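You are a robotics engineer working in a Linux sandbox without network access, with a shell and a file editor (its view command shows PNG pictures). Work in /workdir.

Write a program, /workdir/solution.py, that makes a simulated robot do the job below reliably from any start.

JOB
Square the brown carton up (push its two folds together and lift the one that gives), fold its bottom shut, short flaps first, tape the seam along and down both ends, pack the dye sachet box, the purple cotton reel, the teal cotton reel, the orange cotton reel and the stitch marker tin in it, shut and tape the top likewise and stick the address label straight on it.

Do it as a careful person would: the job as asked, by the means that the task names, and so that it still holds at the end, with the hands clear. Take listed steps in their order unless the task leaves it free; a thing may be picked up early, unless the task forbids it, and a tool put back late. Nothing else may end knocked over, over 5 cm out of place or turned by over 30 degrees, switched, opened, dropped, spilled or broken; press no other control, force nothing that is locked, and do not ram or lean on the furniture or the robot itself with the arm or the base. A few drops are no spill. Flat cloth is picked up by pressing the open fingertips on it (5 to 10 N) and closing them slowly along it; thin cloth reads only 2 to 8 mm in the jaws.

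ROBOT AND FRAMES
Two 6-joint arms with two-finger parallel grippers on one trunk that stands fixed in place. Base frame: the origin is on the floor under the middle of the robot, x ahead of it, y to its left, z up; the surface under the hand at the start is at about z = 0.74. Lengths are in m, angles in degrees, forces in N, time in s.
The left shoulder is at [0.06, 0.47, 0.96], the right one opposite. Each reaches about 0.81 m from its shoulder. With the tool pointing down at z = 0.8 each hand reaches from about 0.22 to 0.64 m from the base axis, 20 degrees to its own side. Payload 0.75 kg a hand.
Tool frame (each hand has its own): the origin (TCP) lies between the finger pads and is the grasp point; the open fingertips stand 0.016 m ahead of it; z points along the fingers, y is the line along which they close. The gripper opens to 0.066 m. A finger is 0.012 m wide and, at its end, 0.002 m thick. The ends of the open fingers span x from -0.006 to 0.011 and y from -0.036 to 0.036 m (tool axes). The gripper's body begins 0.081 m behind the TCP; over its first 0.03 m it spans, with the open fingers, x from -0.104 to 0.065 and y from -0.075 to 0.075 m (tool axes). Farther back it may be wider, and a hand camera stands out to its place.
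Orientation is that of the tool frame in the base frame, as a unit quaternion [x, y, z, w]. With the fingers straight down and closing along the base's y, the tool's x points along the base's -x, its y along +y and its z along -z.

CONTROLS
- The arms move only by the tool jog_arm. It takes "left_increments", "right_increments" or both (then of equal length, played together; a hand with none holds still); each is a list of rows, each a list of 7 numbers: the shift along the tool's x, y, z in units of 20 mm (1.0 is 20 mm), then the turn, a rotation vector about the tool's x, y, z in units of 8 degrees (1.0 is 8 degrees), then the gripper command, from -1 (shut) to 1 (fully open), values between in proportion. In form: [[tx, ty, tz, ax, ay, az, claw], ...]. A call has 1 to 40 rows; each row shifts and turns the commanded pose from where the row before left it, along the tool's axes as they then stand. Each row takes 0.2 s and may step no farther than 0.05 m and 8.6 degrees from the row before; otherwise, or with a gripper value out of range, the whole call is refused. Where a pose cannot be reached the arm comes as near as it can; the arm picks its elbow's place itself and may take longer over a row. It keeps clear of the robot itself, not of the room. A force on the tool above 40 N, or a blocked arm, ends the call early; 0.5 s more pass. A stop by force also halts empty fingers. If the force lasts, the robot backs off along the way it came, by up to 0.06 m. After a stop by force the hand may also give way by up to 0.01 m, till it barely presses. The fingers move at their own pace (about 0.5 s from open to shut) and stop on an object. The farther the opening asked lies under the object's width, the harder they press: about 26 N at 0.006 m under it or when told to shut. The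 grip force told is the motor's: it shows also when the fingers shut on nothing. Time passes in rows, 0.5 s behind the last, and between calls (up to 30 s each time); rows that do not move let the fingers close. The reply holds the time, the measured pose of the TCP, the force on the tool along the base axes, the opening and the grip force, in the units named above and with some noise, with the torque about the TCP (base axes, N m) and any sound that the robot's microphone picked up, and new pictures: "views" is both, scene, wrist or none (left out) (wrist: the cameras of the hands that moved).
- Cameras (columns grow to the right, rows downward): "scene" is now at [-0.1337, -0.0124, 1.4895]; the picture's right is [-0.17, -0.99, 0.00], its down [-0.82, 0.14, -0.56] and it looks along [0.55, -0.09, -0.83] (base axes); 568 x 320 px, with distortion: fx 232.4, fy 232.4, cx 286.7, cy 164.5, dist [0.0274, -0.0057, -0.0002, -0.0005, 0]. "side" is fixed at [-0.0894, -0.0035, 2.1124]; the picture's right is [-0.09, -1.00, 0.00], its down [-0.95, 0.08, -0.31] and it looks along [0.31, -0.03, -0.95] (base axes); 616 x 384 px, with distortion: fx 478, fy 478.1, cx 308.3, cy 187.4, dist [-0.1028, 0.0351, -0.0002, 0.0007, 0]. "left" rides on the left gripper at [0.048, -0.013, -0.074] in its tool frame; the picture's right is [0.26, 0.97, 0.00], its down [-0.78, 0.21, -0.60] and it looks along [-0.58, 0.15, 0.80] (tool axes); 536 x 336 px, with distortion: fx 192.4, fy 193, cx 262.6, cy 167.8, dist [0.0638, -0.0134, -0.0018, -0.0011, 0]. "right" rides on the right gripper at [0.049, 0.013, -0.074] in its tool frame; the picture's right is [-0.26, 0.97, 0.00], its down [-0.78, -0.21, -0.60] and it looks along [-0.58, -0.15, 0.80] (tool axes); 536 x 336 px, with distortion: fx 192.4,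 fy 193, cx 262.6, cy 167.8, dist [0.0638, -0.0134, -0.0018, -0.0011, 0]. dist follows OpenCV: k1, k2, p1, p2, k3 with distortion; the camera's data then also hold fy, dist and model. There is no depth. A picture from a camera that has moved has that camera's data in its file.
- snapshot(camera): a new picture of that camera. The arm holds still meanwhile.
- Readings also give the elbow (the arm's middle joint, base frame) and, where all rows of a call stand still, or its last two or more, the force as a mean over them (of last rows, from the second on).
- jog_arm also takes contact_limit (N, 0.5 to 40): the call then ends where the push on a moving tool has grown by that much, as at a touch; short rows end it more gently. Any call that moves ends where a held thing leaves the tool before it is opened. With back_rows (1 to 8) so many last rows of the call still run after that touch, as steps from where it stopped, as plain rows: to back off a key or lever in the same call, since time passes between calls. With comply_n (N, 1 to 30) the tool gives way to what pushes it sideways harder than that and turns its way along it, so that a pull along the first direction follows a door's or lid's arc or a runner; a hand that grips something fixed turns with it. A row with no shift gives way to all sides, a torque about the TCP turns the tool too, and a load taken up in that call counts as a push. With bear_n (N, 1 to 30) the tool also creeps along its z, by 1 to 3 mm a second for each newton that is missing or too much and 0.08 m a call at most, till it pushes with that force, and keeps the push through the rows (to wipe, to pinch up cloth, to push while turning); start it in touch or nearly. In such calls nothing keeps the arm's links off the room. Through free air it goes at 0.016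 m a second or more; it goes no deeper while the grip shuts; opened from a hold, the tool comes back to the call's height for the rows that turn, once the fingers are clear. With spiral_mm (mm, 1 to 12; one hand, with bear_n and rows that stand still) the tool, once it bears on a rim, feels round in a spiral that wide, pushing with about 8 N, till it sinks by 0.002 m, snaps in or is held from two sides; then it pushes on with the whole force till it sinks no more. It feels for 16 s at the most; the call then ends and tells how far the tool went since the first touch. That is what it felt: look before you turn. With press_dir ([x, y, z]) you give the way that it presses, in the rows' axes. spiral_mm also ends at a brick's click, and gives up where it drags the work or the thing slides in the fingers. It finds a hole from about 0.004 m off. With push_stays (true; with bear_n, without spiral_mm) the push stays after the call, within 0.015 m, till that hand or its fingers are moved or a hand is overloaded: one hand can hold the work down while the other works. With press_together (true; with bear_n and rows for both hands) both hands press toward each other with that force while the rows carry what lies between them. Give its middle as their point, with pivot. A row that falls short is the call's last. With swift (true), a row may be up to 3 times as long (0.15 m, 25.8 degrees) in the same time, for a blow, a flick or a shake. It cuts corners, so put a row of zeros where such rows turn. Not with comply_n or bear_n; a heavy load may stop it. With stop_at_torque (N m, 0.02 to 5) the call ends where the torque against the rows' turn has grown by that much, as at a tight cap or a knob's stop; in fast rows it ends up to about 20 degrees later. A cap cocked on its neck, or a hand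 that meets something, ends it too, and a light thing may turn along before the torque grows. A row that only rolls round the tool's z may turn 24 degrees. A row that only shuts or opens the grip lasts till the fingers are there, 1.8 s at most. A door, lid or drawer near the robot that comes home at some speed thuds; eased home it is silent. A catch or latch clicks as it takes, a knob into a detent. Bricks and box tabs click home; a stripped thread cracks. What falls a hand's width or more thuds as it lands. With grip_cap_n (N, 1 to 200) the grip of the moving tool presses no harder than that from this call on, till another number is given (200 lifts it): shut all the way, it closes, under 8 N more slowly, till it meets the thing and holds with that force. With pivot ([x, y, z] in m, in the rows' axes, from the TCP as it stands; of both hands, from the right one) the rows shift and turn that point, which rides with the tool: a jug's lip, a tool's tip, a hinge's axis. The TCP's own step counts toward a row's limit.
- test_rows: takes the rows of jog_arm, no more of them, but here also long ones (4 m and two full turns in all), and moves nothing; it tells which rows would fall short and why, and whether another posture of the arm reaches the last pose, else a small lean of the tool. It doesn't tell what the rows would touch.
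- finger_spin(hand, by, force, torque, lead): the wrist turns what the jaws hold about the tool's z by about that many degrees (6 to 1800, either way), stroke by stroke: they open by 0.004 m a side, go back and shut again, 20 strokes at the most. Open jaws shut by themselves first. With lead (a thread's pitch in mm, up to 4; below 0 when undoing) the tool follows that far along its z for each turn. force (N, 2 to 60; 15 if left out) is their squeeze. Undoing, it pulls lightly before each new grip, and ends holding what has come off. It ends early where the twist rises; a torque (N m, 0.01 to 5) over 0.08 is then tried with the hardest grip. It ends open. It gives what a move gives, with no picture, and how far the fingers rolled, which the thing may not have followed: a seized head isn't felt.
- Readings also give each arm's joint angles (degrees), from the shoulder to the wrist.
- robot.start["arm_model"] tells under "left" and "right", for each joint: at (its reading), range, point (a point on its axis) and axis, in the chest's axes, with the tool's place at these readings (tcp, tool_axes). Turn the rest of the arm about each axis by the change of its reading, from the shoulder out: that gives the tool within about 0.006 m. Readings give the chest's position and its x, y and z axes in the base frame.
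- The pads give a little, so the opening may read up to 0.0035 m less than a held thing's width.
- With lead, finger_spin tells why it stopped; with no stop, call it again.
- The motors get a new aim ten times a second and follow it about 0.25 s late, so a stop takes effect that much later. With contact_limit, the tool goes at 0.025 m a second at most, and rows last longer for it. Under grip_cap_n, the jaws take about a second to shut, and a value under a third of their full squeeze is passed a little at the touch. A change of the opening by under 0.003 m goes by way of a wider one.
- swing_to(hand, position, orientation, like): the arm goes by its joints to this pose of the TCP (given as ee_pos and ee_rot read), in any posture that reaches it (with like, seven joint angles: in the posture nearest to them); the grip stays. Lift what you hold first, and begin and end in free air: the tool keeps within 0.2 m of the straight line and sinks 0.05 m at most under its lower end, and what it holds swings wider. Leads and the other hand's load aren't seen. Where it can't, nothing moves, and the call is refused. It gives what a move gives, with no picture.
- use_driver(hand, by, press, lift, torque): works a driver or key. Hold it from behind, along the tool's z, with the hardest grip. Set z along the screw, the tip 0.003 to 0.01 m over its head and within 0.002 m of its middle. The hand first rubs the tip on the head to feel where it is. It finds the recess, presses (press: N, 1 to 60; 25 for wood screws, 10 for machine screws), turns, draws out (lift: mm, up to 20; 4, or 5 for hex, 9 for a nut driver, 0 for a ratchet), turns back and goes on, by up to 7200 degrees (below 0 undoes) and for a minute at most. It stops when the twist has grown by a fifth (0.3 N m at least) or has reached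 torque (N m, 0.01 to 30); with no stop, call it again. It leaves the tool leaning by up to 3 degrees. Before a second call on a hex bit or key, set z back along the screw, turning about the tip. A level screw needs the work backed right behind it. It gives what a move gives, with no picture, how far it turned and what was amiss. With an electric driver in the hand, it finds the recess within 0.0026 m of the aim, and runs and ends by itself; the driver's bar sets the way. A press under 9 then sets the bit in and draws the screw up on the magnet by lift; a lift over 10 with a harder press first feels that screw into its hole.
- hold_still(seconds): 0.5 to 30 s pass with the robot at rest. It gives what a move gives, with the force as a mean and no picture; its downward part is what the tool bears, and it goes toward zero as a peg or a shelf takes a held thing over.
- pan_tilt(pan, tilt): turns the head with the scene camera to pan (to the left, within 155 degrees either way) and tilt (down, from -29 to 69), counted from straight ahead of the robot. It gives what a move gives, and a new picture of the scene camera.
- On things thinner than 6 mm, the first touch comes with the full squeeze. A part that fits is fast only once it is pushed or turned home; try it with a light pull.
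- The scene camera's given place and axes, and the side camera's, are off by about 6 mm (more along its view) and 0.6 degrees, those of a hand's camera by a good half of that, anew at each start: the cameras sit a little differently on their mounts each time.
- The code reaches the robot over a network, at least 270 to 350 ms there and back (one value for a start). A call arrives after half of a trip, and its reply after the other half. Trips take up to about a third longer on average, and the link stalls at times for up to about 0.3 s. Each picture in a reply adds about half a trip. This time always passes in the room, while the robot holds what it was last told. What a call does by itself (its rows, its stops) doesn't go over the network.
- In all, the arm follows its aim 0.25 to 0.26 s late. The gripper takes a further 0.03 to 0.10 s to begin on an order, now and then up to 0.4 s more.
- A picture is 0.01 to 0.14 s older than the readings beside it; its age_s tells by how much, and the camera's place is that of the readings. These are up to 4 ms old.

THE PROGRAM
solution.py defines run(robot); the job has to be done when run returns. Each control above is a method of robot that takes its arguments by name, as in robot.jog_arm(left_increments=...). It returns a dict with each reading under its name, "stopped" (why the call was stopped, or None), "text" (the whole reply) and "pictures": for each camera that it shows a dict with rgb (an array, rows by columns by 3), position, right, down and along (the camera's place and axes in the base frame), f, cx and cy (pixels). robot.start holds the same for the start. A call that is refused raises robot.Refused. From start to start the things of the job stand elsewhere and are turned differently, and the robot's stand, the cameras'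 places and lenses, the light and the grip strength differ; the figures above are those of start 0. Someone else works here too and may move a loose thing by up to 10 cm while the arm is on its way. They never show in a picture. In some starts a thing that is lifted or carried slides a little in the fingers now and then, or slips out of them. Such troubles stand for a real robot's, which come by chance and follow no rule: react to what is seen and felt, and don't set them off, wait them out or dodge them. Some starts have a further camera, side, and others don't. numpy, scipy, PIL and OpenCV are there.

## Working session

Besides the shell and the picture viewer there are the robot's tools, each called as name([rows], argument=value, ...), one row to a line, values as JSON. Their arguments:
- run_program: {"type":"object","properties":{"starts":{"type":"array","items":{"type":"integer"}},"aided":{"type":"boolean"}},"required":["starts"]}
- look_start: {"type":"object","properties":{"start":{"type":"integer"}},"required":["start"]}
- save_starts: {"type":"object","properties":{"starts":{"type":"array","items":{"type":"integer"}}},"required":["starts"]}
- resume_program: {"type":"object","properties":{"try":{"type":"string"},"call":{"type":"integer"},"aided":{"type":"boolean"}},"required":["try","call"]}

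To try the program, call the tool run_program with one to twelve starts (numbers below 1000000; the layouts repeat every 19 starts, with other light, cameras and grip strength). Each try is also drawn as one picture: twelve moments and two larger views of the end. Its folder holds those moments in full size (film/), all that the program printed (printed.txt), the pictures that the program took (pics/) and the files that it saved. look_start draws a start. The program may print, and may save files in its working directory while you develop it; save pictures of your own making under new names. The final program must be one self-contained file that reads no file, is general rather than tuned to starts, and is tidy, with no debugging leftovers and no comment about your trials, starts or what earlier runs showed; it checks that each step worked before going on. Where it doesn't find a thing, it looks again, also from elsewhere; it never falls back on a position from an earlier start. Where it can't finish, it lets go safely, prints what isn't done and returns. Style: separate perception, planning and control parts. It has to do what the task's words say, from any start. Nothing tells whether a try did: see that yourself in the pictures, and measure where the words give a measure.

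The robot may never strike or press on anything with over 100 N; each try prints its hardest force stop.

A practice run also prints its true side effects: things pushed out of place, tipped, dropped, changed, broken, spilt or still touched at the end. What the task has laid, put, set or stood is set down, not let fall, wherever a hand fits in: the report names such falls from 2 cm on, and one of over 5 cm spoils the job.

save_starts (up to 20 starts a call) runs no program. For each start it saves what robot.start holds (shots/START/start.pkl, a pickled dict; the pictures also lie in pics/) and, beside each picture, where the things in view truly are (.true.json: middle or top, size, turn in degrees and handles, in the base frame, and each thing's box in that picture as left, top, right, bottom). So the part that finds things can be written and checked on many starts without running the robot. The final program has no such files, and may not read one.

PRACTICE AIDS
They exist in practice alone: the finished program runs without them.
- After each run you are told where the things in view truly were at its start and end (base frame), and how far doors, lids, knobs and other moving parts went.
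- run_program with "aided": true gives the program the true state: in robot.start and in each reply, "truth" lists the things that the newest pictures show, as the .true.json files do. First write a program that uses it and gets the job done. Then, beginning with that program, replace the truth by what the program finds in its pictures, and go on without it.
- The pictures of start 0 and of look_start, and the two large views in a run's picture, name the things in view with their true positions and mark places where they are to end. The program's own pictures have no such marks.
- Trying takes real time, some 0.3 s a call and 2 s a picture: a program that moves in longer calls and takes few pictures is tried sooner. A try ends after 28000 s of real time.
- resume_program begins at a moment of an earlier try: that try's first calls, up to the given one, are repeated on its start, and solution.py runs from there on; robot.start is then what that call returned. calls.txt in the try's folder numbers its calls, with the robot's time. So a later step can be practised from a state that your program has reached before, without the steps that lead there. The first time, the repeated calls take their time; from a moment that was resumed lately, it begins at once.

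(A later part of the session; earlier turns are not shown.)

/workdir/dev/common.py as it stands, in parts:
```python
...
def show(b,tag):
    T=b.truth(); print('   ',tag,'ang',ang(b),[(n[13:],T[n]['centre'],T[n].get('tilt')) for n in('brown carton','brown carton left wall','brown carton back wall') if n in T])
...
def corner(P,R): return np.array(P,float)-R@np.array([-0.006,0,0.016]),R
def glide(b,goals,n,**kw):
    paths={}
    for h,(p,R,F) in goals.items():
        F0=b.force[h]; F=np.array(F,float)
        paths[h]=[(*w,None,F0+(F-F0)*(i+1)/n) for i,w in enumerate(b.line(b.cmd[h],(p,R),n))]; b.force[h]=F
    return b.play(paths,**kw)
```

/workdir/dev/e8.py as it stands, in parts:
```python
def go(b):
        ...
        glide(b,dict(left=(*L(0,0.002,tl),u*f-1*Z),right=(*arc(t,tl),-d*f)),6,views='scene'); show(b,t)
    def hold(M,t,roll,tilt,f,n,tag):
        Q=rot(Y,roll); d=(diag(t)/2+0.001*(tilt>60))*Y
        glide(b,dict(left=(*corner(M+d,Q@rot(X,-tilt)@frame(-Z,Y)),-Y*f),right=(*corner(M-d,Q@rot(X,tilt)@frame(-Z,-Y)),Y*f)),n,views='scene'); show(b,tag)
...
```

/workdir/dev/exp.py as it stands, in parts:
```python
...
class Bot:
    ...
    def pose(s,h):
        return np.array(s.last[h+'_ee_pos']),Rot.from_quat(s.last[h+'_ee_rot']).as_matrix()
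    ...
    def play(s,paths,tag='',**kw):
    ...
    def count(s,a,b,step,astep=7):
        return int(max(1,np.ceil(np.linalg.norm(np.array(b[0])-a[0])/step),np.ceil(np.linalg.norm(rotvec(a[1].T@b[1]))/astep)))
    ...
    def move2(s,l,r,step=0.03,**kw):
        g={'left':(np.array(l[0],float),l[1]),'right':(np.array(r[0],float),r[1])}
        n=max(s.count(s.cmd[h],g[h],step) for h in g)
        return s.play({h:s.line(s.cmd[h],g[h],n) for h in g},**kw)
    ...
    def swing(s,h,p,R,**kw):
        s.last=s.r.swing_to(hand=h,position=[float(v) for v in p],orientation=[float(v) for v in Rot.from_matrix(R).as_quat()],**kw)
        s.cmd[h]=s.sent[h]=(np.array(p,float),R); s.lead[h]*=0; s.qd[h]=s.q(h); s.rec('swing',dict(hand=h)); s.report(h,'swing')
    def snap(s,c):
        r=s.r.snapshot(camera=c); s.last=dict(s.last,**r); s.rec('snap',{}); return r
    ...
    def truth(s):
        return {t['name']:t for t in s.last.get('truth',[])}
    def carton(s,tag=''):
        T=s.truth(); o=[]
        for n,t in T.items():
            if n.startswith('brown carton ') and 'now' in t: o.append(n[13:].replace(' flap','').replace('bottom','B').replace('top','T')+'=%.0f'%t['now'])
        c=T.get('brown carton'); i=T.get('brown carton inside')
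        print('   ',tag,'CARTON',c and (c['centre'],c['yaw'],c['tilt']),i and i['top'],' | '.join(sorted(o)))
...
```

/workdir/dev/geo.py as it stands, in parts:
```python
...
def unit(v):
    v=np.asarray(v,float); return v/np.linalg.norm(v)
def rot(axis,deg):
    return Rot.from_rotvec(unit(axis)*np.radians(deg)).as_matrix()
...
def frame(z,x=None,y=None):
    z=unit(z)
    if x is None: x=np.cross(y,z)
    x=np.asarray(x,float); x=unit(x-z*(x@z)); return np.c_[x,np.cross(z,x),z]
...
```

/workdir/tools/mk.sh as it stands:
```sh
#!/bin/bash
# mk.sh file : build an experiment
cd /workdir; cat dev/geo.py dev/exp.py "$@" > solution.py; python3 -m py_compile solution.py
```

```bash
cd /workdir && python3 tools/last.py - 9 100 scene,side | cut -c1-160 | head -60
```

```text
/workdir/runs/018_start15
9  t=17.1 l at [0.442  0.0736 0.7577] e [ 0.  -1.1  0.1] r [ 0.7 -0.3  0.6] F [-0.2, 10.8, 6.2] o 0.0659 g 0.0
9  t=17.1 r at [ 0.439  -0.3009  0.8105] e [-3.   4.7 -3.4] r [ 0.7  1.1 -1.5] F [1.3, -10.5, -6.0] o 0.0659 g 0.1
    20 ang 13.7 [('', [0.436, -0.041, 0.746], 2), ('left wall', [0.435, -0.002, 0.766], None), ('back wall', [0.441, -0.185, 0.791], None)]
10  t=19.3 l at [0.4425 0.0753 0.7582] e [ 0.5 -0.8  1.7] r [ 0.6 -0.3  0.4] F [7.3, 0.4, 3.8] o 0.0656 g 0.0
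10  t=19.3 r at [ 0.439  -0.2834  0.845 ] e [-3.   5.6 -2.5] r [ 0.6  1.  -0.6] F [-0.1, -5.1, -3.5] o 0.0659 g 0.1
    35 ang 34.7 [('', [0.436, -0.041, 0.742], 0), ('left wall', [0.434, 0.008, 0.789], None), ('back wall', [0.44, -0.165, 0.831], None)]
11  t=21.5 l at [0.4429 0.0792 0.7583] e [0.9 1.  3.9] r [ 0.5 -0.2  0. ] F [1.5, 4.8, 7.2] o 0.0651 g 0.0
11  t=21.5 r at [ 0.4403 -0.2607  0.8726] e [-1.7  3.9 -1.7] r [0.8 0.5 0. ] F [3.0, -2.0, -3.0] o 0.0659 g 0.2
    50 ang 50.2 [('', [0.436, -0.04, 0.744], 1), ('left wall', [0.434, 0.022, 0.805], None), ('back wall', [0.439, -0.138, 0.861], None)]
12  t=25.1 l at [0.4158 0.0864 0.867 ] e [-4.2  0.7 -8.7] r [ 1.   0.8 -0.1] F [8.3, -4.0, -5.5] o 0.0659 g 0.0
12  t=25.1 r at [ 0.4169 -0.2623  0.8757] e [-3.1  3.4  0. ] r [ 0.7  0.7 -0.1] F [2.6, -0.9, 2.2] o 0.0659 g 0.1
    lifted ang 63.8 [('', [0.417, -0.026, 0.806], 26), ('left wall', [0.399, 0.018, 0.9], None), ('back wall', [0.4, -0.142, 0.904], None)]
13  t=28.5 l at [0.3971 0.118  0.9219] e [-2.9 -0.1 -2.1] r [ 0.6 -0.  -0.3] F [0.9, 0.7, 2.8] o 0.0659 g 0.0
13  t=28.5 r at [ 0.397  -0.2152  0.9246] e [-3.   2.9  0.6] r [0.7 0.2 0.2] F [1.7, -2.6, 3.5] o 0.0659 g 0.0
    level ang 77.3 [('', [0.423, 0.008, 0.854], 43), ('left wall', [0.364, 0.055, 0.95], None), ('back wall', [0.359, -0.093, 0.95], None)]
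14  t=32.8 l at [0.3911 0.1091 0.9234] e [-2.9 -1.4 -6.6] r [ 1.   0.2 -0.2] F [6.7, -0.9, -5.5] o 0.0659 g 0.1
14  t=32.8 r at [ 0.3904 -0.2065  0.9283] e [-3.6  4.  -1.7] r [0.5 0.4 0.6] F [5.1, -1.2, -5.1] o 0.0659 g 0.0
    rolled ang 52.9 [('', [0.329, 0.045, 0.856], 29), ('left wall', [0.303, 0.078, 0.938], None), ('back wall', [0.317, -0.09, 0.928], None)]
15  t=35.4 l at [0.4015 0.1057 0.8704] e [ 7.5  5.6 -1.6] r [0.4 0.2 1.1] F [-5.1, 7.9, 5.6] o 0.0659 g 0.2
15  t=35.4 r at [ 0.3968 -0.202   0.874 ] e [ 2.8 -1.9  2. ] r [ 0.5  0.2 -0.4] F [-6.7, -7.0, 5.6] o 0.0659 g 0.0
    low ang 58.9 [('', [0.336, 0.044, 0.807], 30), ('left wall', [0.316, 0.076, 0.899], None), ('back wall', [0.328, -0.087, 0.885], None)]
16  t=38.8 l at [0.4244 0.0742 0.875 ] e [30.4 22.8  3. ] r [-0.4  1.1  4.2] F [-2.2, 10.3, 6.3] o 0.0659 g 0.1
16  t=38.8 r at [ 0.412  -0.166   0.8754] e [ 18.  -14.6   3.4] r [ 0.8  0.3 -2.9] F [-4.9, -8.6, 5.1] o 0.0656 g 0.1
    over ang 92.8 [('', [0.338, 0.034, 0.826], 51), ('left wall', [0.336, 0.048, 0.964], None), ('back wall', [0.35, -0.079, 0.929], None)]
17  t=40.2 l at [0.4237 0.0711 0.8734] e [29.7 19.7  9.4] r [-0.9  0.2  4.1] F [-4.0, 15.9, 14.4] o 0.0662 g 0.4
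17  t=40.2 r at [ 0.4118 -0.164   0.8743] e [ 17.8 -12.6  10.3] r [ 1.8 -0.2 -2.8] F [-4.8, -15.0, 13.5] o 0.064 g 0.0
    down ang 94.6 [('', [0.334, 0.032, 0.828], 52), ('left wall', [0.335, 0.044, 0.968], None), ('back wall', [0.351, -0.08, 0.932], None)]
18  t=42.8 l at [0.3924 0.0904 0.8569] e [-1.6  1.5 -7.1] r [ 0.6  0.6 -0.1] F [6.7, -4.4, -8.8] o 0.0659 g 0.1
18  t=42.8 r at [ 0.3931 -0.186   0.865 ] e [-0.9  2.9  1. ] r [0.8 0.1 0.2] F [5.4, 2.0, -4.6] o 0.0659 g 0.1
    back ang 72.3 [('', [0.304, 0.031, 0.81], 38), ('left wall', [0.298, 0.056, 0.923], None), ('back wall', [0.314, -0.094, 0.898], None)]
19  t=45.8 l at [0.392  0.1283 0.8596] e [-2.   0.1 -4.4] r [ 0.6  0.5 -0.2] F [5.0, -3.3, -9.1] o 0.0659 g 0.1
19  t=45.8 r at [ 0.3927 -0.2241  0.863 ] e [-1.3  4.1 -1. ] r [0.8 0.4 0.2] F [5.1, 1.6, -7.1] o 0.0659 g 0.1
    free ang 62.0 [('', [0.308, 0.005, 0.797], 29), ('left wall', [0.301, 0.038, 0.894], None), ('back wall', [0.315, -0.122, 0.882], None)]
     CARTON ([0.308, 0.005, 0.797], -84.0, 29) [0.264, -0.036, 0.862] back B=0 | back T=-2 | back wall=118 | front T=-8 | left B=0 | left T=20 | left wall=62 | 
```

View /workdir/view/a.png

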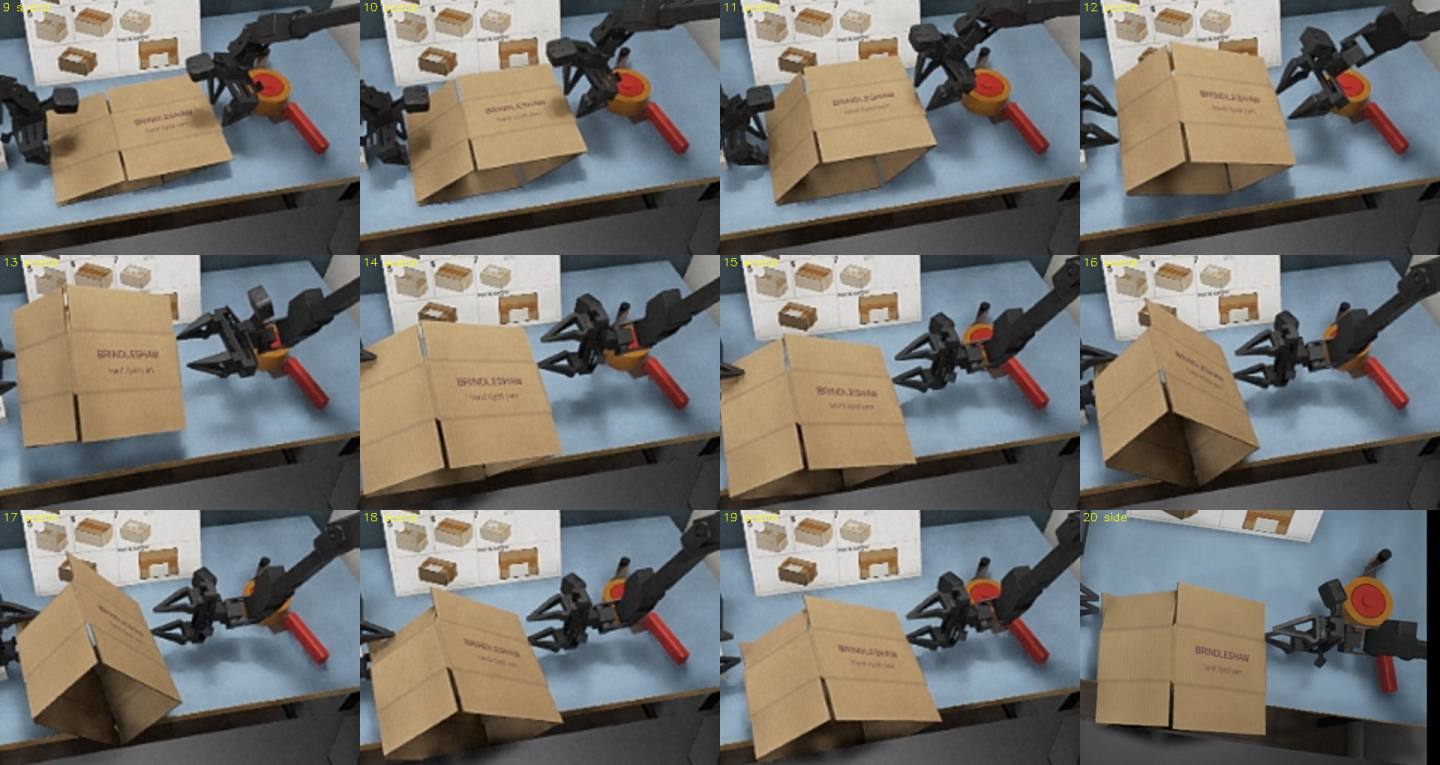

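```bash
cd /workdir
python3 - <<'E'
s=open('dev/e8.py').read()
s=s[:s.index("    def hold(")]+'''    B=A+0.22*u+0.003*Z
    def hold(t,e,tl,tr,f,n,tag,gap=0):
        a=B-0.22*(np.cos(np.radians(e))*u-np.sin(np.radians(e))*Z); c=B+0.15*(np.cos(np.radians(t-e))*u+np.sin(np.radians(t-e))*Z); d=unit(c-a)
        up=lambda t:Z*0.006*np.clip((t-45)/40,0,1)
        glide(b,dict(left=(*corner(a-d*gap+up(tl),HL(tl)),d*f),right=(*corner(c+d*gap+up(tr),HR(tr)),-d*f)),n,views='scene'); show(b,tag)
    hold(75,8,50,40,4,8,'a')
    hold(100,26,75,55,3,8,'b')
    hold(130,43,90,70,3,8,'c')
    hold(115,24,75,60,2,8,'d')
    hold(98,4,55,50,1,8,'e')
    hold(85,0,50,45,0,8,'f',0.02)
    b.move2((b.cmd['left'][0]-0.03*u+Z*0.12,b.cmd['left'][1]),(b.cmd['right'][0]+0.05*u+Z*0.05,b.cmd['right'][1]),views='scene')
    b.snap('side'); b.carton()
'''
open('dev/e8.py','w').write(s)
E
tools/mk.sh dev/common.py dev/e8.py
```

```text
(no output)
```

run_program(starts=[15], aided=true)

```text
start 15: the program ran to its end; ended at 41 s after 19 calls; force stops 0; side effects: none; picture: runs/019_start15/film.png
truly, at the start (base frame, m): brown carton middle [0.442, -0.045, 0.742], turned -90.0 degrees; dye sachet box middle [0.449, 0.183, 0.755], turned 10.0 degrees; brown carton inside top [0.397, -0.045, 0.818], turned -90.0 degrees; purple cotton reel middle [0.362, 0.306, 0.761], turned -159.0 degrees; teal cotton reel middle [0.337, 0.23, 0.761], turned -80.0 degrees; orange cotton reel middle [0.479, 0.308, 0.761], turned -128.0 degrees; stitch marker tin middle [0.38, 0.399, 0.753], turned 77.0 degrees; address label middle [0.562, 0.23, 0.815], turned -90.0 degrees; brown carton left bottom flap middle [0.357, -0.01, 0.748], turned to 0.0 degrees (shut 90.0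, open 0.0); brown carton front bottom flap middle [0.353, -0.045, 0.742], turned to 0.0 degrees (shut 90.0, open 0.0); brown carton left wall middle [0.442, -0.01, 0.748], turned to 2.0 degrees (shut 90.0, open 0.0); brown carton back bottom flap middle [0.353, -0.195, 0.751], turned to 0.0 degrees (shut 90.0, open 0.0); brown carton left top flap middle [0.527, -0.01, 0.748], turned to 0.0 degrees (shut 90.0, open 0.0); brown carton back wall middle [0.442, -0.195, 0.751], turned to 178.0 degrees (shut 90.0, open 0.0); brown carton front top flap middle [0.531, -0.045, 0.742], turned to 0.0 degrees (shut 90.0, open 0.0); brown carton back top flap middle [0.531, -0.195, 0.751], turned to 0.0 degrees (shut 90.0, open 0.0)
truly, at the end (base frame, m): brown carton middle [0.438, -0.058, 0.742], turned -88.0 degrees; dye sachet box middle [0.448, 0.206, 0.755], turned 10.0 degrees; purple cotton reel middle [0.362, 0.306, 0.761], turned -159.0 degrees; teal cotton reel middle [0.337, 0.23, 0.761], turned -80.0 degrees; orange cotton reel middle [0.479, 0.308, 0.761], turned -128.0 degrees; stitch marker tin middle [0.38, 0.399, 0.753], turned 77.0 degrees; address label middle [0.562, 0.23, 0.815], turned -90.0 degrees; brown carton left wall middle [0.435, 0.038, 0.817], turned to 78.1 degrees (shut 90.0, open 0.0); brown carton left top flap middle [0.52, 0.041, 0.817], turned to 0.0 degrees (shut 90.0, open 0.0); brown carton left bottom flap middle [0.35, 0.035, 0.817], turned to 0.0 degrees (shut 90.0, open 0.0); brown carton right wall middle [0.443, -0.185, 0.817], turned to 78.1 degrees (shut 90.0, open 0.0); brown carton right bottom flap middle [0.358, -0.188, 0.817], turned to -0.0 degrees (shut 90.0, open 0.0); brown carton back wall middle [0.44, -0.089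, 0.892], turned to 101.9 degrees (shut 90.0, open 0.0); brown carton right top flap middle [0.528, -0.182, 0.817], turned to -0.0 degrees (shut 90.0, open 0.0); brown carton back bottom flap middle [0.351, -0.092, 0.892], turned to 0.0 degrees (shut 90.0, open 0.0); label feeder middle [0.588, 0.23, 0.777], turned -90.0 degrees
truly, parts that move: brown carton left bottom flap turns from 90 (shut) to 0 (open) degrees: 0 at the start, 0 to 0 on the way, 0 at the end; brown carton front bottom flap turns from 90 (shut) to 0 (open) degrees: 0 at the start, 0 to 0 on the way, 0 at the end; brown carton left wall turns from 90 (shut) to 0 (open) degrees: 2 at the start, 2 to 134.3 on the way, 78.1 at the end; brown carton back bottom flap turns from 90 (shut) to 0 (open) degrees: 0 at the start, 0 to 0 on the way, 0 at the end; brown carton left top flap turns from 90 (shut) to 0 (open) degrees: 0 at the start, 0 to 0 on the way, 0 at the end; brown carton back wall turns from 90 (shut) to 0 (open) degrees: 178 at the start, 45.7 to 178 on the way, 101.9 at the end; brown carton front top flap turns from 90 (shut) to 0 (open) degrees: 0 at the start, 0 to 0.4 on the way, 0.4 at the end; brown carton back top flap turns from 90 (shut) to 0 (open) degrees: 0 at the start, 0 to 0 on the way, 0 at the end
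```

```bash
cd /workdir && python3 tools/last.py - 11 100 scene,side | cut -c1-160 | head -60
```

```text
/workdir/runs/019_start15
11  t=21.7 l at [0.4429 0.0795 0.7583] e [0.9 1.3 3.9] r [ 0.5 -0.3  0.2] F [1.2, 5.2, 6.6] o 0.0651 g 0.0
11  t=21.7 r at [ 0.4397 -0.2608  0.8722] e [-2.3  3.8 -2.1] r [0.5 0.7 0. ] F [2.7, -2.2, -3.7] o 0.0659 g 0.2
    50 ang 49.9 [('', [0.434, -0.04, 0.744], 1), ('left wall', [0.433, 0.022, 0.805], None), ('back wall', [0.437, -0.139, 0.86], None)]
12  t=24.5 l at [0.4407 0.0839 0.7706] e [-1.3  4.9 -9.5] r [ 1.   0.6 -0. ] F [6.8, -0.9, -6.6] o 0.0659 g 0.0
12  t=24.5 r at [ 0.4428 -0.2285  0.8936] e [ 0.8 -0.   4.1] r [ 1.2 -0.  -0.4] F [-6.2, -5.8, 5.2] o 0.0659 g 0.1
    a ang 70.6 [('', [0.435, -0.04, 0.752], 5), ('left wall', [0.432, 0.039, 0.834], None), ('back wall', [0.439, -0.103, 0.892], None)]
13  t=27.1 l at [0.443  0.0637 0.8384] e [ 1.   4.  -3.9] r [ 0.6 -0.1  0.2] F [0.6, 1.6, 2.8] o 0.0659 g 0.0
13  t=27.1 r at [ 0.4422 -0.2126  0.8973] e [0.2 0.3 4.3] r [ 0.9 -0.6 -0. ] F [1.3, -2.5, 7.7] o 0.0659 g 0.0
    b ang 100.3 [('', [0.437, -0.051, 0.79], 26), ('left wall', [0.435, 0.028, 0.913], None), ('back wall', [0.438, -0.093, 0.938], None)]
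14  t=29.9 l at [0.4419 0.0219 0.8904] e [-0.1  0.  -2.6] r [ 0.4 -0.3 -0.1] F [-5.2, 6.1, 5.6] o 0.0659 g 0.1
14  t=29.9 r at [ 0.4387 -0.1782  0.898 ] e [-3.3  1.7  1.6] r [0.6 0.4 0.5] F [-5.4, -2.9, 4.0] o 0.0659 g 0.0
    c ang 134.3 [('', [0.436, -0.073, 0.818], 44), ('left wall', [0.434, 0.007, 0.971], None), ('back wall', [0.436, -0.075, 0.971], None)]
15  t=32.6 l at [0.4363 0.0628 0.8236] e [ -5.7  -0.2 -11.7] r [ 0.9  0.8 -0.8] F [7.0, -4.5, -9.7] o 0.0659 g 0.0
15  t=32.6 r at [ 0.4401 -0.1669  0.8953] e [-1.9  2.3 -2.7] r [0.5 0.8 0.3] F [-0.2, -0.9, -5.5] o 0.0659 g 0.0
    d ang 118.0 [('', [0.435, -0.056, 0.782], 22), ('left wall', [0.43, 0.056, 0.899], None), ('back wall', [0.434, -0.041, 0.935], None)]
16  t=35.2 l at [0.4442 0.0761 0.7744] e [ 2.2 -4.9 10.3] r [-0.8  0.9  1. ] F [-8.3, 6.4, 17.5] o 0.0659 g 0.1
16  t=35.2 r at [ 0.4404 -0.1603  0.8955] e [-1.6  0.3 -3.6] r [ 0.3  0.6 -0.3] F [1.5, -0.8, -5.6] o 0.0659 g 0.1
    e ang 102.1 [('', [0.438, -0.058, 0.742], 0), ('left wall', [0.434, 0.069, 0.817], None), ('back wall', [0.437, -0.027, 0.892], None)]
17  t=37.8 l at [0.4443 0.0759 0.7686] e [  2.3 -22.1  30. ] r [-2.8  0.4  0.7] F [-6.4, -3.7, 32.3] o 0.0659 g 0.0
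17  t=37.8 r at [ 0.4401 -0.2012  0.9059] e [-1.9 -0.7 -4.4] r [0.3 0.9 0.1] F [9.9, 4.2, -4.9] o 0.0659 g 0.0
    f ang 84.9 [('', [0.438, -0.058, 0.742], 0), ('left wall', [0.435, 0.047, 0.819], None), ('back wall', [0.439, -0.071, 0.895], None)]
18  t=39.8 l at [0.441  0.1304 0.851 ] e [-1.   2.4 -7.6] r [ 0.6  0.6 -0.1] F [8.7, -5.2, -5.9] o 0.0659 g 0.1
18  t=39.8 r at [ 0.4404 -0.2508  0.9575] e [-1.6 -0.3 -2.8] r [ 0.5  0.6 -0.3] F [1.6, 0.8, -5.7] o 0.0659 g 0.1
     CARTON ([0.438, -0.058, 0.742], -88.0, 0) [0.394, -0.06, 0.818] back B=0 | back wall=102 | left B=0 | left T=0 | left wall=78 | right B=-0 | right T=-0 | r
```

View /workdir/view/a.png

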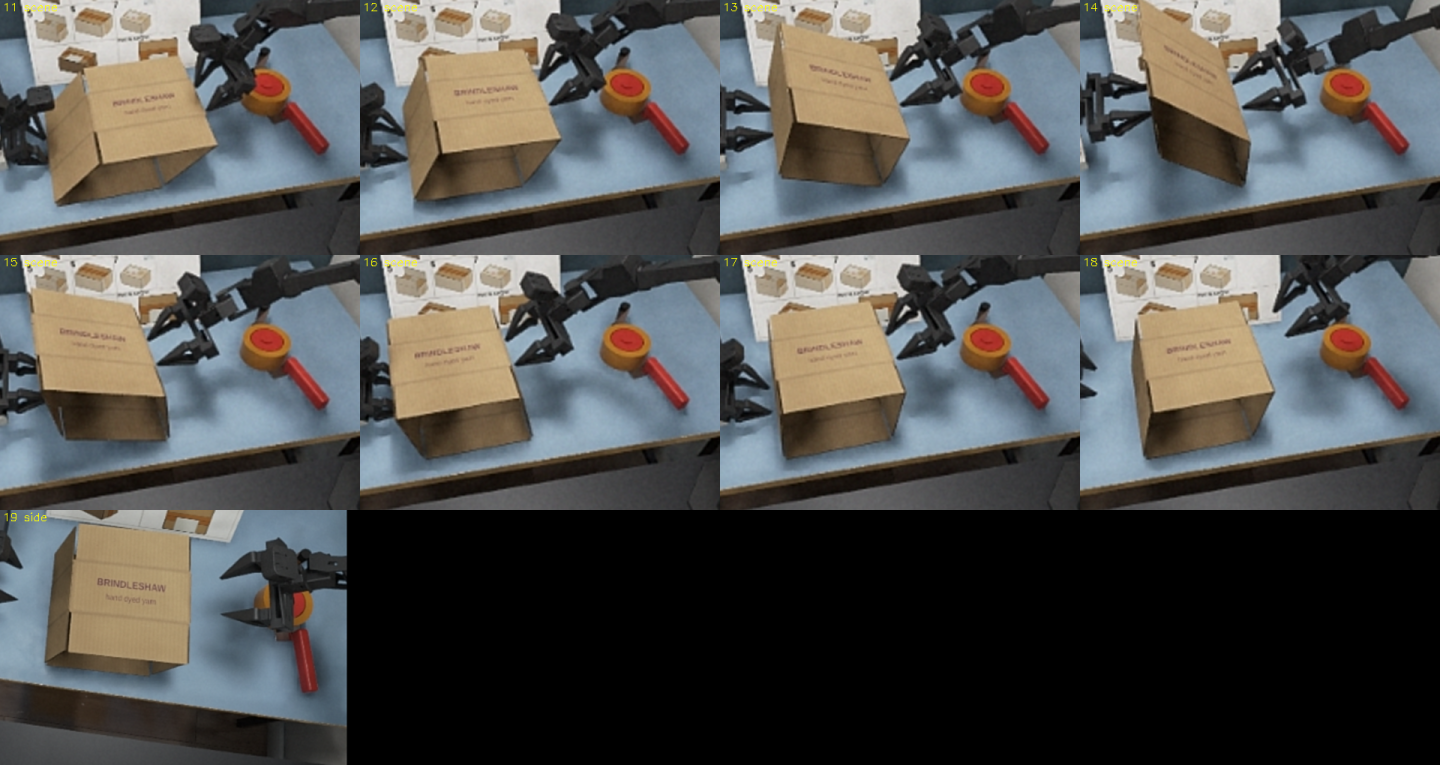

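```bash
cd /workdir
cat > dev/e9.py <<'E'
def tip(P,R): return np.array(P,float)-R[:,2]*0.016,R
def go(b):
    b.snap('side'); T=b.truth()
    l=np.array(T['brown carton left wall']['centre']); r=np.array(T['brown carton right wall']['centre'])
    u=unit((r-l)*[1,1,0]); M=(l+r)/2+0.008*Z
    def hold(M,u,gap,roll,tilt,f,n,tag):
        v=np.cross(Z,u); Q=rot(-u,roll); d=(0.113+gap)*u
        glide(b,dict(left=(*tip(M-d,Q@rot(v,-tilt)@frame(-Z,-u)),u*f),right=(*tip(M+d,Q@rot(v,tilt)@frame(-Z,u)),-u*f)),n,views='scene'); show(b,tag)
    hold(M+0.04*Z,u,0.03,0,65,0,8,'pre')
    hold(M,u,0.02,0,65,0,4,'pre')
    hold(M,u,0.0,0,65,7,6,'squeeze')
    M=np.array([0.40,-0.05,0.92]); u=-Y
    hold(M,u,0,0,88,7,10,'lifted')
    hold(M,u,0,90,90,7,16,'rolled')
    M[2]=0.866
    hold(M,u,0,90,90,7,8,'down')
    hold(M,u,0,90,90,0,4,'loose')
    hold(M,u,0.04,90,90,0,4,'free')
    b.snap('side'); b.carton()
E
tools/mk.sh dev/common.py dev/e9.py
```

```text
(no output)
```

resume_program(try="019_start15", call=19, aided=true)

```text
start 15: the program ran to its end; ended at 62 s after 10 calls; force stops 0; side effects: none; picture: runs/020_start15/film.png
truly, at the start (base frame, m): brown carton middle [0.442, -0.045, 0.742], turned -90.0 degrees; dye sachet box middle [0.449, 0.183, 0.755], turned 10.0 degrees; brown carton inside top [0.397, -0.045, 0.818], turned -90.0 degrees; purple cotton reel middle [0.362, 0.306, 0.761], turned -159.0 degrees; teal cotton reel middle [0.337, 0.23, 0.761], turned -80.0 degrees; orange cotton reel middle [0.479, 0.308, 0.761], turned -128.0 degrees; stitch marker tin middle [0.38, 0.399, 0.753], turned 77.0 degrees; address label middle [0.562, 0.23, 0.815], turned -90.0 degrees; brown carton left bottom flap middle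 [0.357, -0.01, 0.748], turned to 0.0 degrees (shut 90.0, open 0.0); brown carton front bottom flap middle [0.353, -0.045, 0.742], turned to 0.0 degrees (shut 90.0, open 0.0); brown carton left wall middle [0.442, -0.01, 0.748], turned to 2.0 degrees (shut 90.0, open 0.0); brown carton back bottom flap middle [0.353, -0.195, 0.751], turned to 0.0 degrees (shut 90.0, open 0.0); brown carton left top flap middle [0.527, -0.01, 0.748], turned to 0.0 degrees (shut 90.0, open 0.0); brown carton back wall middle [0.442, -0.195, 0.751], turned to 178.0 degrees (shut 90.0, open 0.0); brown carton front top flap middle [0.531, -0.045, 0.742], turned to 0.0 degrees (shut 90.0, open 0.0); brown carton back top flap middle [0.531, -0.195, 0.751], turned to 0.0 degrees (shut 90.0, open 0.0)
truly, at the end (base frame, m): brown carton middle [0.309, -0.04, 0.866], turned -90.0 degrees; dye sachet box middle [0.448, 0.206, 0.755], turned 10.0 degrees; brown carton inside top [0.386, -0.041, 0.911], turned -90.0 degrees; purple cotton reel middle [0.362, 0.306, 0.761], turned -159.0 degrees; teal cotton reel middle [0.337, 0.23, 0.761], turned -80.0 degrees; orange cotton reel middle [0.479, 0.308, 0.761], turned -128.0 degrees; stitch marker tin middle [0.38, 0.399, 0.753], turned 77.0 degrees; address label middle [0.562, 0.23, 0.815], turned -90.0 degrees; brown carton left wall middle [0.387, 0.067, 0.866], turned to 87.1 degrees (shut 90.0, open 0.0); brown carton right wall middle [0.385, -0.157, 0.866], turned to 87.1 degrees (shut 90.0, open 0.0); brown carton left bottom flap middle [0.387, 0.067, 0.951], turned to 0.0 degrees (shut 90.0, open 0.0); brown carton right bottom flap middle [0.385, -0.156, 0.951], turned to -0.0 degrees (shut 90.0, open 0.0); brown carton left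 top flap middle [0.387, 0.067, 0.782], turned to 0.0 degrees (shut 90.0, open 0.0); brown carton right top flap middle [0.385, -0.156, 0.782], turned to -0.0 degrees (shut 90.0, open 0.0); brown carton back wall middle [0.462, -0.049, 0.866], turned to 92.9 degrees (shut 90.0, open 0.0); brown carton back bottom flap middle [0.462, -0.049, 0.955], turned to 0.0 degrees (shut 90.0, open 0.0)
truly, parts that move: brown carton left bottom flap turns from 90 (shut) to 0 (open) degrees: 0 at the start, 0 to 0 on the way, 0 at the end; brown carton front bottom flap turns from 90 (shut) to 0 (open) degrees: 0 at the start, 0 to 0 on the way, 0 at the end; brown carton left wall turns from 90 (shut) to 0 (open) degrees: 2 at the start, 2 to 134.3 on the way, 87.1 at the end; brown carton back bottom flap turns from 90 (shut) to 0 (open) degrees: 0 at the start, 0 to 0 on the way, 0 at the end; brown carton left top flap turns from 90 (shut) to 0 (open) degrees: 0 at the start, 0 to 0 on the way, 0 at the end; brown carton back wall turns from 90 (shut) to 0 (open) degrees: 178 at the start, 45.7 to 178 on the way, 92.9 at the end; brown carton front top flap turns from 90 (shut) to 0 (open) degrees: 0 at the start, 0 to 0.4 on the way, 0.4 at the end; brown carton back top flap turns from 90 (shut) to 0 (open) degrees: 0 at the start, 0 to 0 on the way, 0 at the end
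```

```bash
cd /workdir && python3 tools/last.py - 2 100 scene,side | cut -c1-160 | head -60
```

```text
/workdir/runs/020_start15
2  t=43.6 l at [0.4322 0.0865 0.8778] e [-1.2  2.6  6. ] r [ 0.  -0.3 -0.1] F [-1.4, -0.2, 3.6] o 0.0659 g 0.2
2  t=43.6 r at [ 0.4489 -0.2311  0.8813] e [ 4.3 -0.2  9.5] r [ 0.2 -1.3  0.1] F [-3.6, -0.7, 2.5] o 0.0659 g 0.2
    pre ang 78.1 [('', [0.438, -0.058, 0.742], 0), ('left wall', [0.435, 0.038, 0.817], None), ('back wall', [0.44, -0.089, 0.892], None)]
3  t=45.4 l at [0.4355 0.0757 0.8404] e [1.8 1.8 8.6] r [ 0.  -0.8  0.1] F [-6.2, 4.3, 4.3] o 0.0659 g 0.1
3  t=45.4 r at [ 0.4503 -0.2208  0.8422] e [ 6.   0.1 10.4] r [ 0.5 -1.1  0.2] F [-6.5, -2.3, 3.7] o 0.0659 g 0.3
    pre ang 78.1 [('', [0.438, -0.058, 0.742], 0), ('left wall', [0.435, 0.038, 0.817], None), ('back wall', [0.44, -0.089, 0.892], None)]
4  t=47.6 l at [0.4357 0.0555 0.8402] e [1.3 1.6 8.4] r [-0.1 -0.6  0.2] F [-8.3, 13.0, 7.5] o 0.0659 g 0.1
4  t=47.6 r at [ 0.4544 -0.2072  0.8409] e [10.8 -6.3  9.1] r [-0.1 -0.7 -1.4] F [-6.7, -11.3, 4.7] o 0.0659 g 0.0
    squeeze ang 76.1 [('', [0.443, -0.049, 0.742], 0), ('left wall', [0.439, 0.045, 0.817], None), ('back wall', [0.445, -0.085, 0.891], None)]
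5  t=50.6 l at [0.3975 0.081  0.9203] e [-2.5  2.  -0.3] r [ 0.7  0.1 -0.2] F [7.2, 1.7, -8.4] o 0.0659 g 0.2
5  t=50.6 r at [ 0.406  -0.1832  0.9254] e [ 6.  -4.2  4.8] r [-0.1 -0.6 -0.6] F [9.3, -4.9, -6.8] o 0.0659 g 0.0
    lifted ang 86.4 [('', [0.401, -0.043, 0.828], 1), ('left wall', [0.401, 0.066, 0.903], None), ('back wall', [0.401, -0.049, 0.982], None)]
6  t=54.8 l at [0.401  0.0812 0.9257] e [1.  2.2 5.7] r [ 0.3 -0.4  0.2] F [1.9, 5.7, 1.3] o 0.0659 g 0.1
6  t=54.8 r at [ 0.4057 -0.1816  0.9291] e [ 5.7 -2.6  9.1] r [ 0.3 -1.3 -0.2] F [2.1, -7.5, 2.5] o 0.0659 g 0.0
    rolled ang 91.1 [('', [0.305, -0.047, 0.926], 88), ('left wall', [0.384, 0.065, 0.929], None), ('back wall', [0.459, -0.047, 0.931], None)]
7  t=57.4 l at [0.4015 0.0818 0.8714] e [1.5 2.8 5.4] r [ 0.2 -0.2  0.4] F [-6.1, 11.0, 4.9] o 0.0659 g 0.2
7  t=57.4 r at [ 0.406  -0.1811  0.8739] e [ 6.  -2.1  7.9] r [ 0.2 -1.2  0.1] F [-5.9, -9.9, 4.5] o 0.0659 g 0.1
    down ang 92.2 [('', [0.306, -0.048, 0.872], 88), ('left wall', [0.385, 0.065, 0.876], None), ('back wall', [0.459, -0.046, 0.877], None)]
8  t=59.2 l at [0.4044 0.082  0.8728] e [4.4 3.  6.8] r [-0.3 -0.5  0.3] F [-6.5, 4.3, 3.8] o 0.0659 g 0.0
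8  t=59.2 r at [ 0.4075 -0.1815  0.8745] e [ 7.5 -2.5  8.5] r [ 0.3 -1.3 -0.2] F [-5.6, -2.5, 3.7] o 0.0659 g 0.0
    loose ang 92.2 [('', [0.308, -0.048, 0.872], 88), ('left wall', [0.388, 0.065, 0.877], None), ('back wall', [0.461, -0.046, 0.878], None)]
9  t=61.0 l at [0.3993 0.1197 0.8682] e [-0.7  0.7  2.2] r [0.2 0.5 0. ] F [6.3, -3.8, -8.0] o 0.0659 g 0.0
9  t=61.0 r at [ 0.4039 -0.2198  0.8717] e [ 3.9 -0.8  5.7] r [ 0.4 -0.5  0.3] F [6.7, 2.3, -8.7] o 0.0659 g 0.0
    free ang 87.1 [('', [0.309, -0.04, 0.866], 90), ('left wall', [0.387, 0.067, 0.866], None), ('back wall', [0.462, -0.049, 0.866], None)]
     CARTON ([0.309, -0.04, 0.866], -90.0, 90) [0.386, -0.041, 0.911] back B=0 | back wall=93 | left B=0 | left T=0 | left wall=87 | right B=-0 | right T=-0 | r
```

View /workdir/view/a.png

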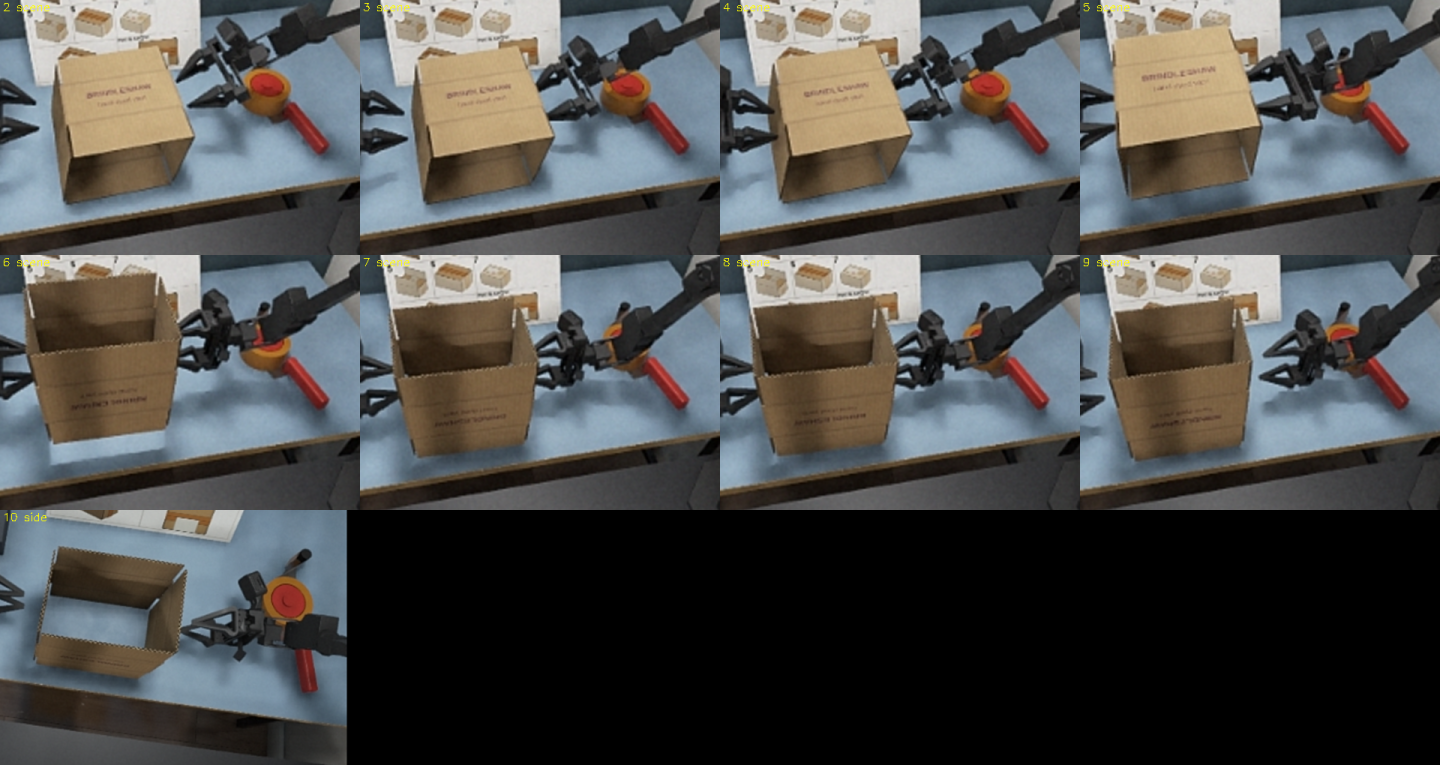

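```bash
cd /workdir
cat >> dev/common.py <<'E'
def tip(P,R): return np.array(P,float)-R[:,2]*0.016,R
def sync(b,hands=('left','right')):
    for h in hands: b.swing(h,*b.pose(h))
def sd(a): return np.sin(np.radians(a))
def cd(a): return np.cos(np.radians(a))
E
cat > dev/e10.py <<'E'
def go(b):
    sync(b)
    M=np.array([0.386,-0.045,0.917]); u=-Y; v=X
    def short(s,a,r,tilt,off=0.004):
        R=rot(v,s*tilt)@frame(-Z,s*u)
        return corner(M+s*u*(0.111-r*sd(a)+off*cd(a))+Z*(r*cd(a)+off*sd(a)),R)
    def both(pts,tag,**kw):
        P={}
        for h,s in(('left',-1),('right',1)):
            a=b.cmd[h]; path=[]
            for w in pts:
                n=max(b.count(a,short(1,*w),9) and w[-1] and 0,1)
            P[h]=[short(s,*w) for w in pts]
        b.play(P,views='scene',**kw); b.carton(tag)
    b.move2(short(-1,0,0.05,55,0.04),short(1,0,0.05,55,0.04))
    b.move2(short(-1,0,0.05,55,0.01),short(1,0,0.05,55,0.01))
    tl=lambda a:55-30*min(a,110)/110
    prev=0
    for peak in (60,100,130):
        b.move2(short(-1,prev,0.05,tl(prev)),short(1,prev,0.05,tl(prev)))
        both([(a,0.05,tl(a),0.004) for a in np.arange(prev,peak+1,10)],f'peak{peak}')
        prev=peak-60
        both([(a,0.05,tl(a),0.004) for a in np.arange(peak,prev-1,-10)],'rel')
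    b.move2(*[(b.cmd[h][0]+Z*0.08+s*u*0.05,b.cmd[h][1]) for h,s in(('left',-1),('right',1))],views='scene'); b.carton('up')
    def long(s,a,r,off=0.012):
        R=frame(-Z*0.8-s*u,s*u-Z*0.8)
        return tip(M+s*u*0.01+s*v*(0.076-r*sd(a)+off*cd(a))+Z*(r*cd(a)+0.004*sd(a)),R)
    b.grip={'left':-1,'right':-1}
    b.move2(long(-1,0,0.13,0.04),long(1,0,0.13,0.04))
    b.move2(long(-1,0,0.055,0.03),long(1,0,0.055,0.03),views='scene')
    for lo,hi in((0,40),(50,90)):
        b.play({h:[long(s,a,0.055) for a in np.arange(lo,hi+1,10)] for h,s in(('left',-1),('right',1))},views='scene'); b.carton(f'long{hi}')
    b.move2(*[(b.cmd[h][0]+Z*0.10+s*u*0.08,b.cmd[h][1]) for h,s in(('left',-1),('right',1))],views='scene'); b.carton('up')
    b.last=b.r.hold_still(seconds=10); b.snap('side'); b.carton('later')
E
tools/mk.sh dev/common.py dev/e10.py; tail -2 runs/020_start15/calls.txt
```

```text
28 61.0 s jog_arm
29 61.5 s snapshot
```

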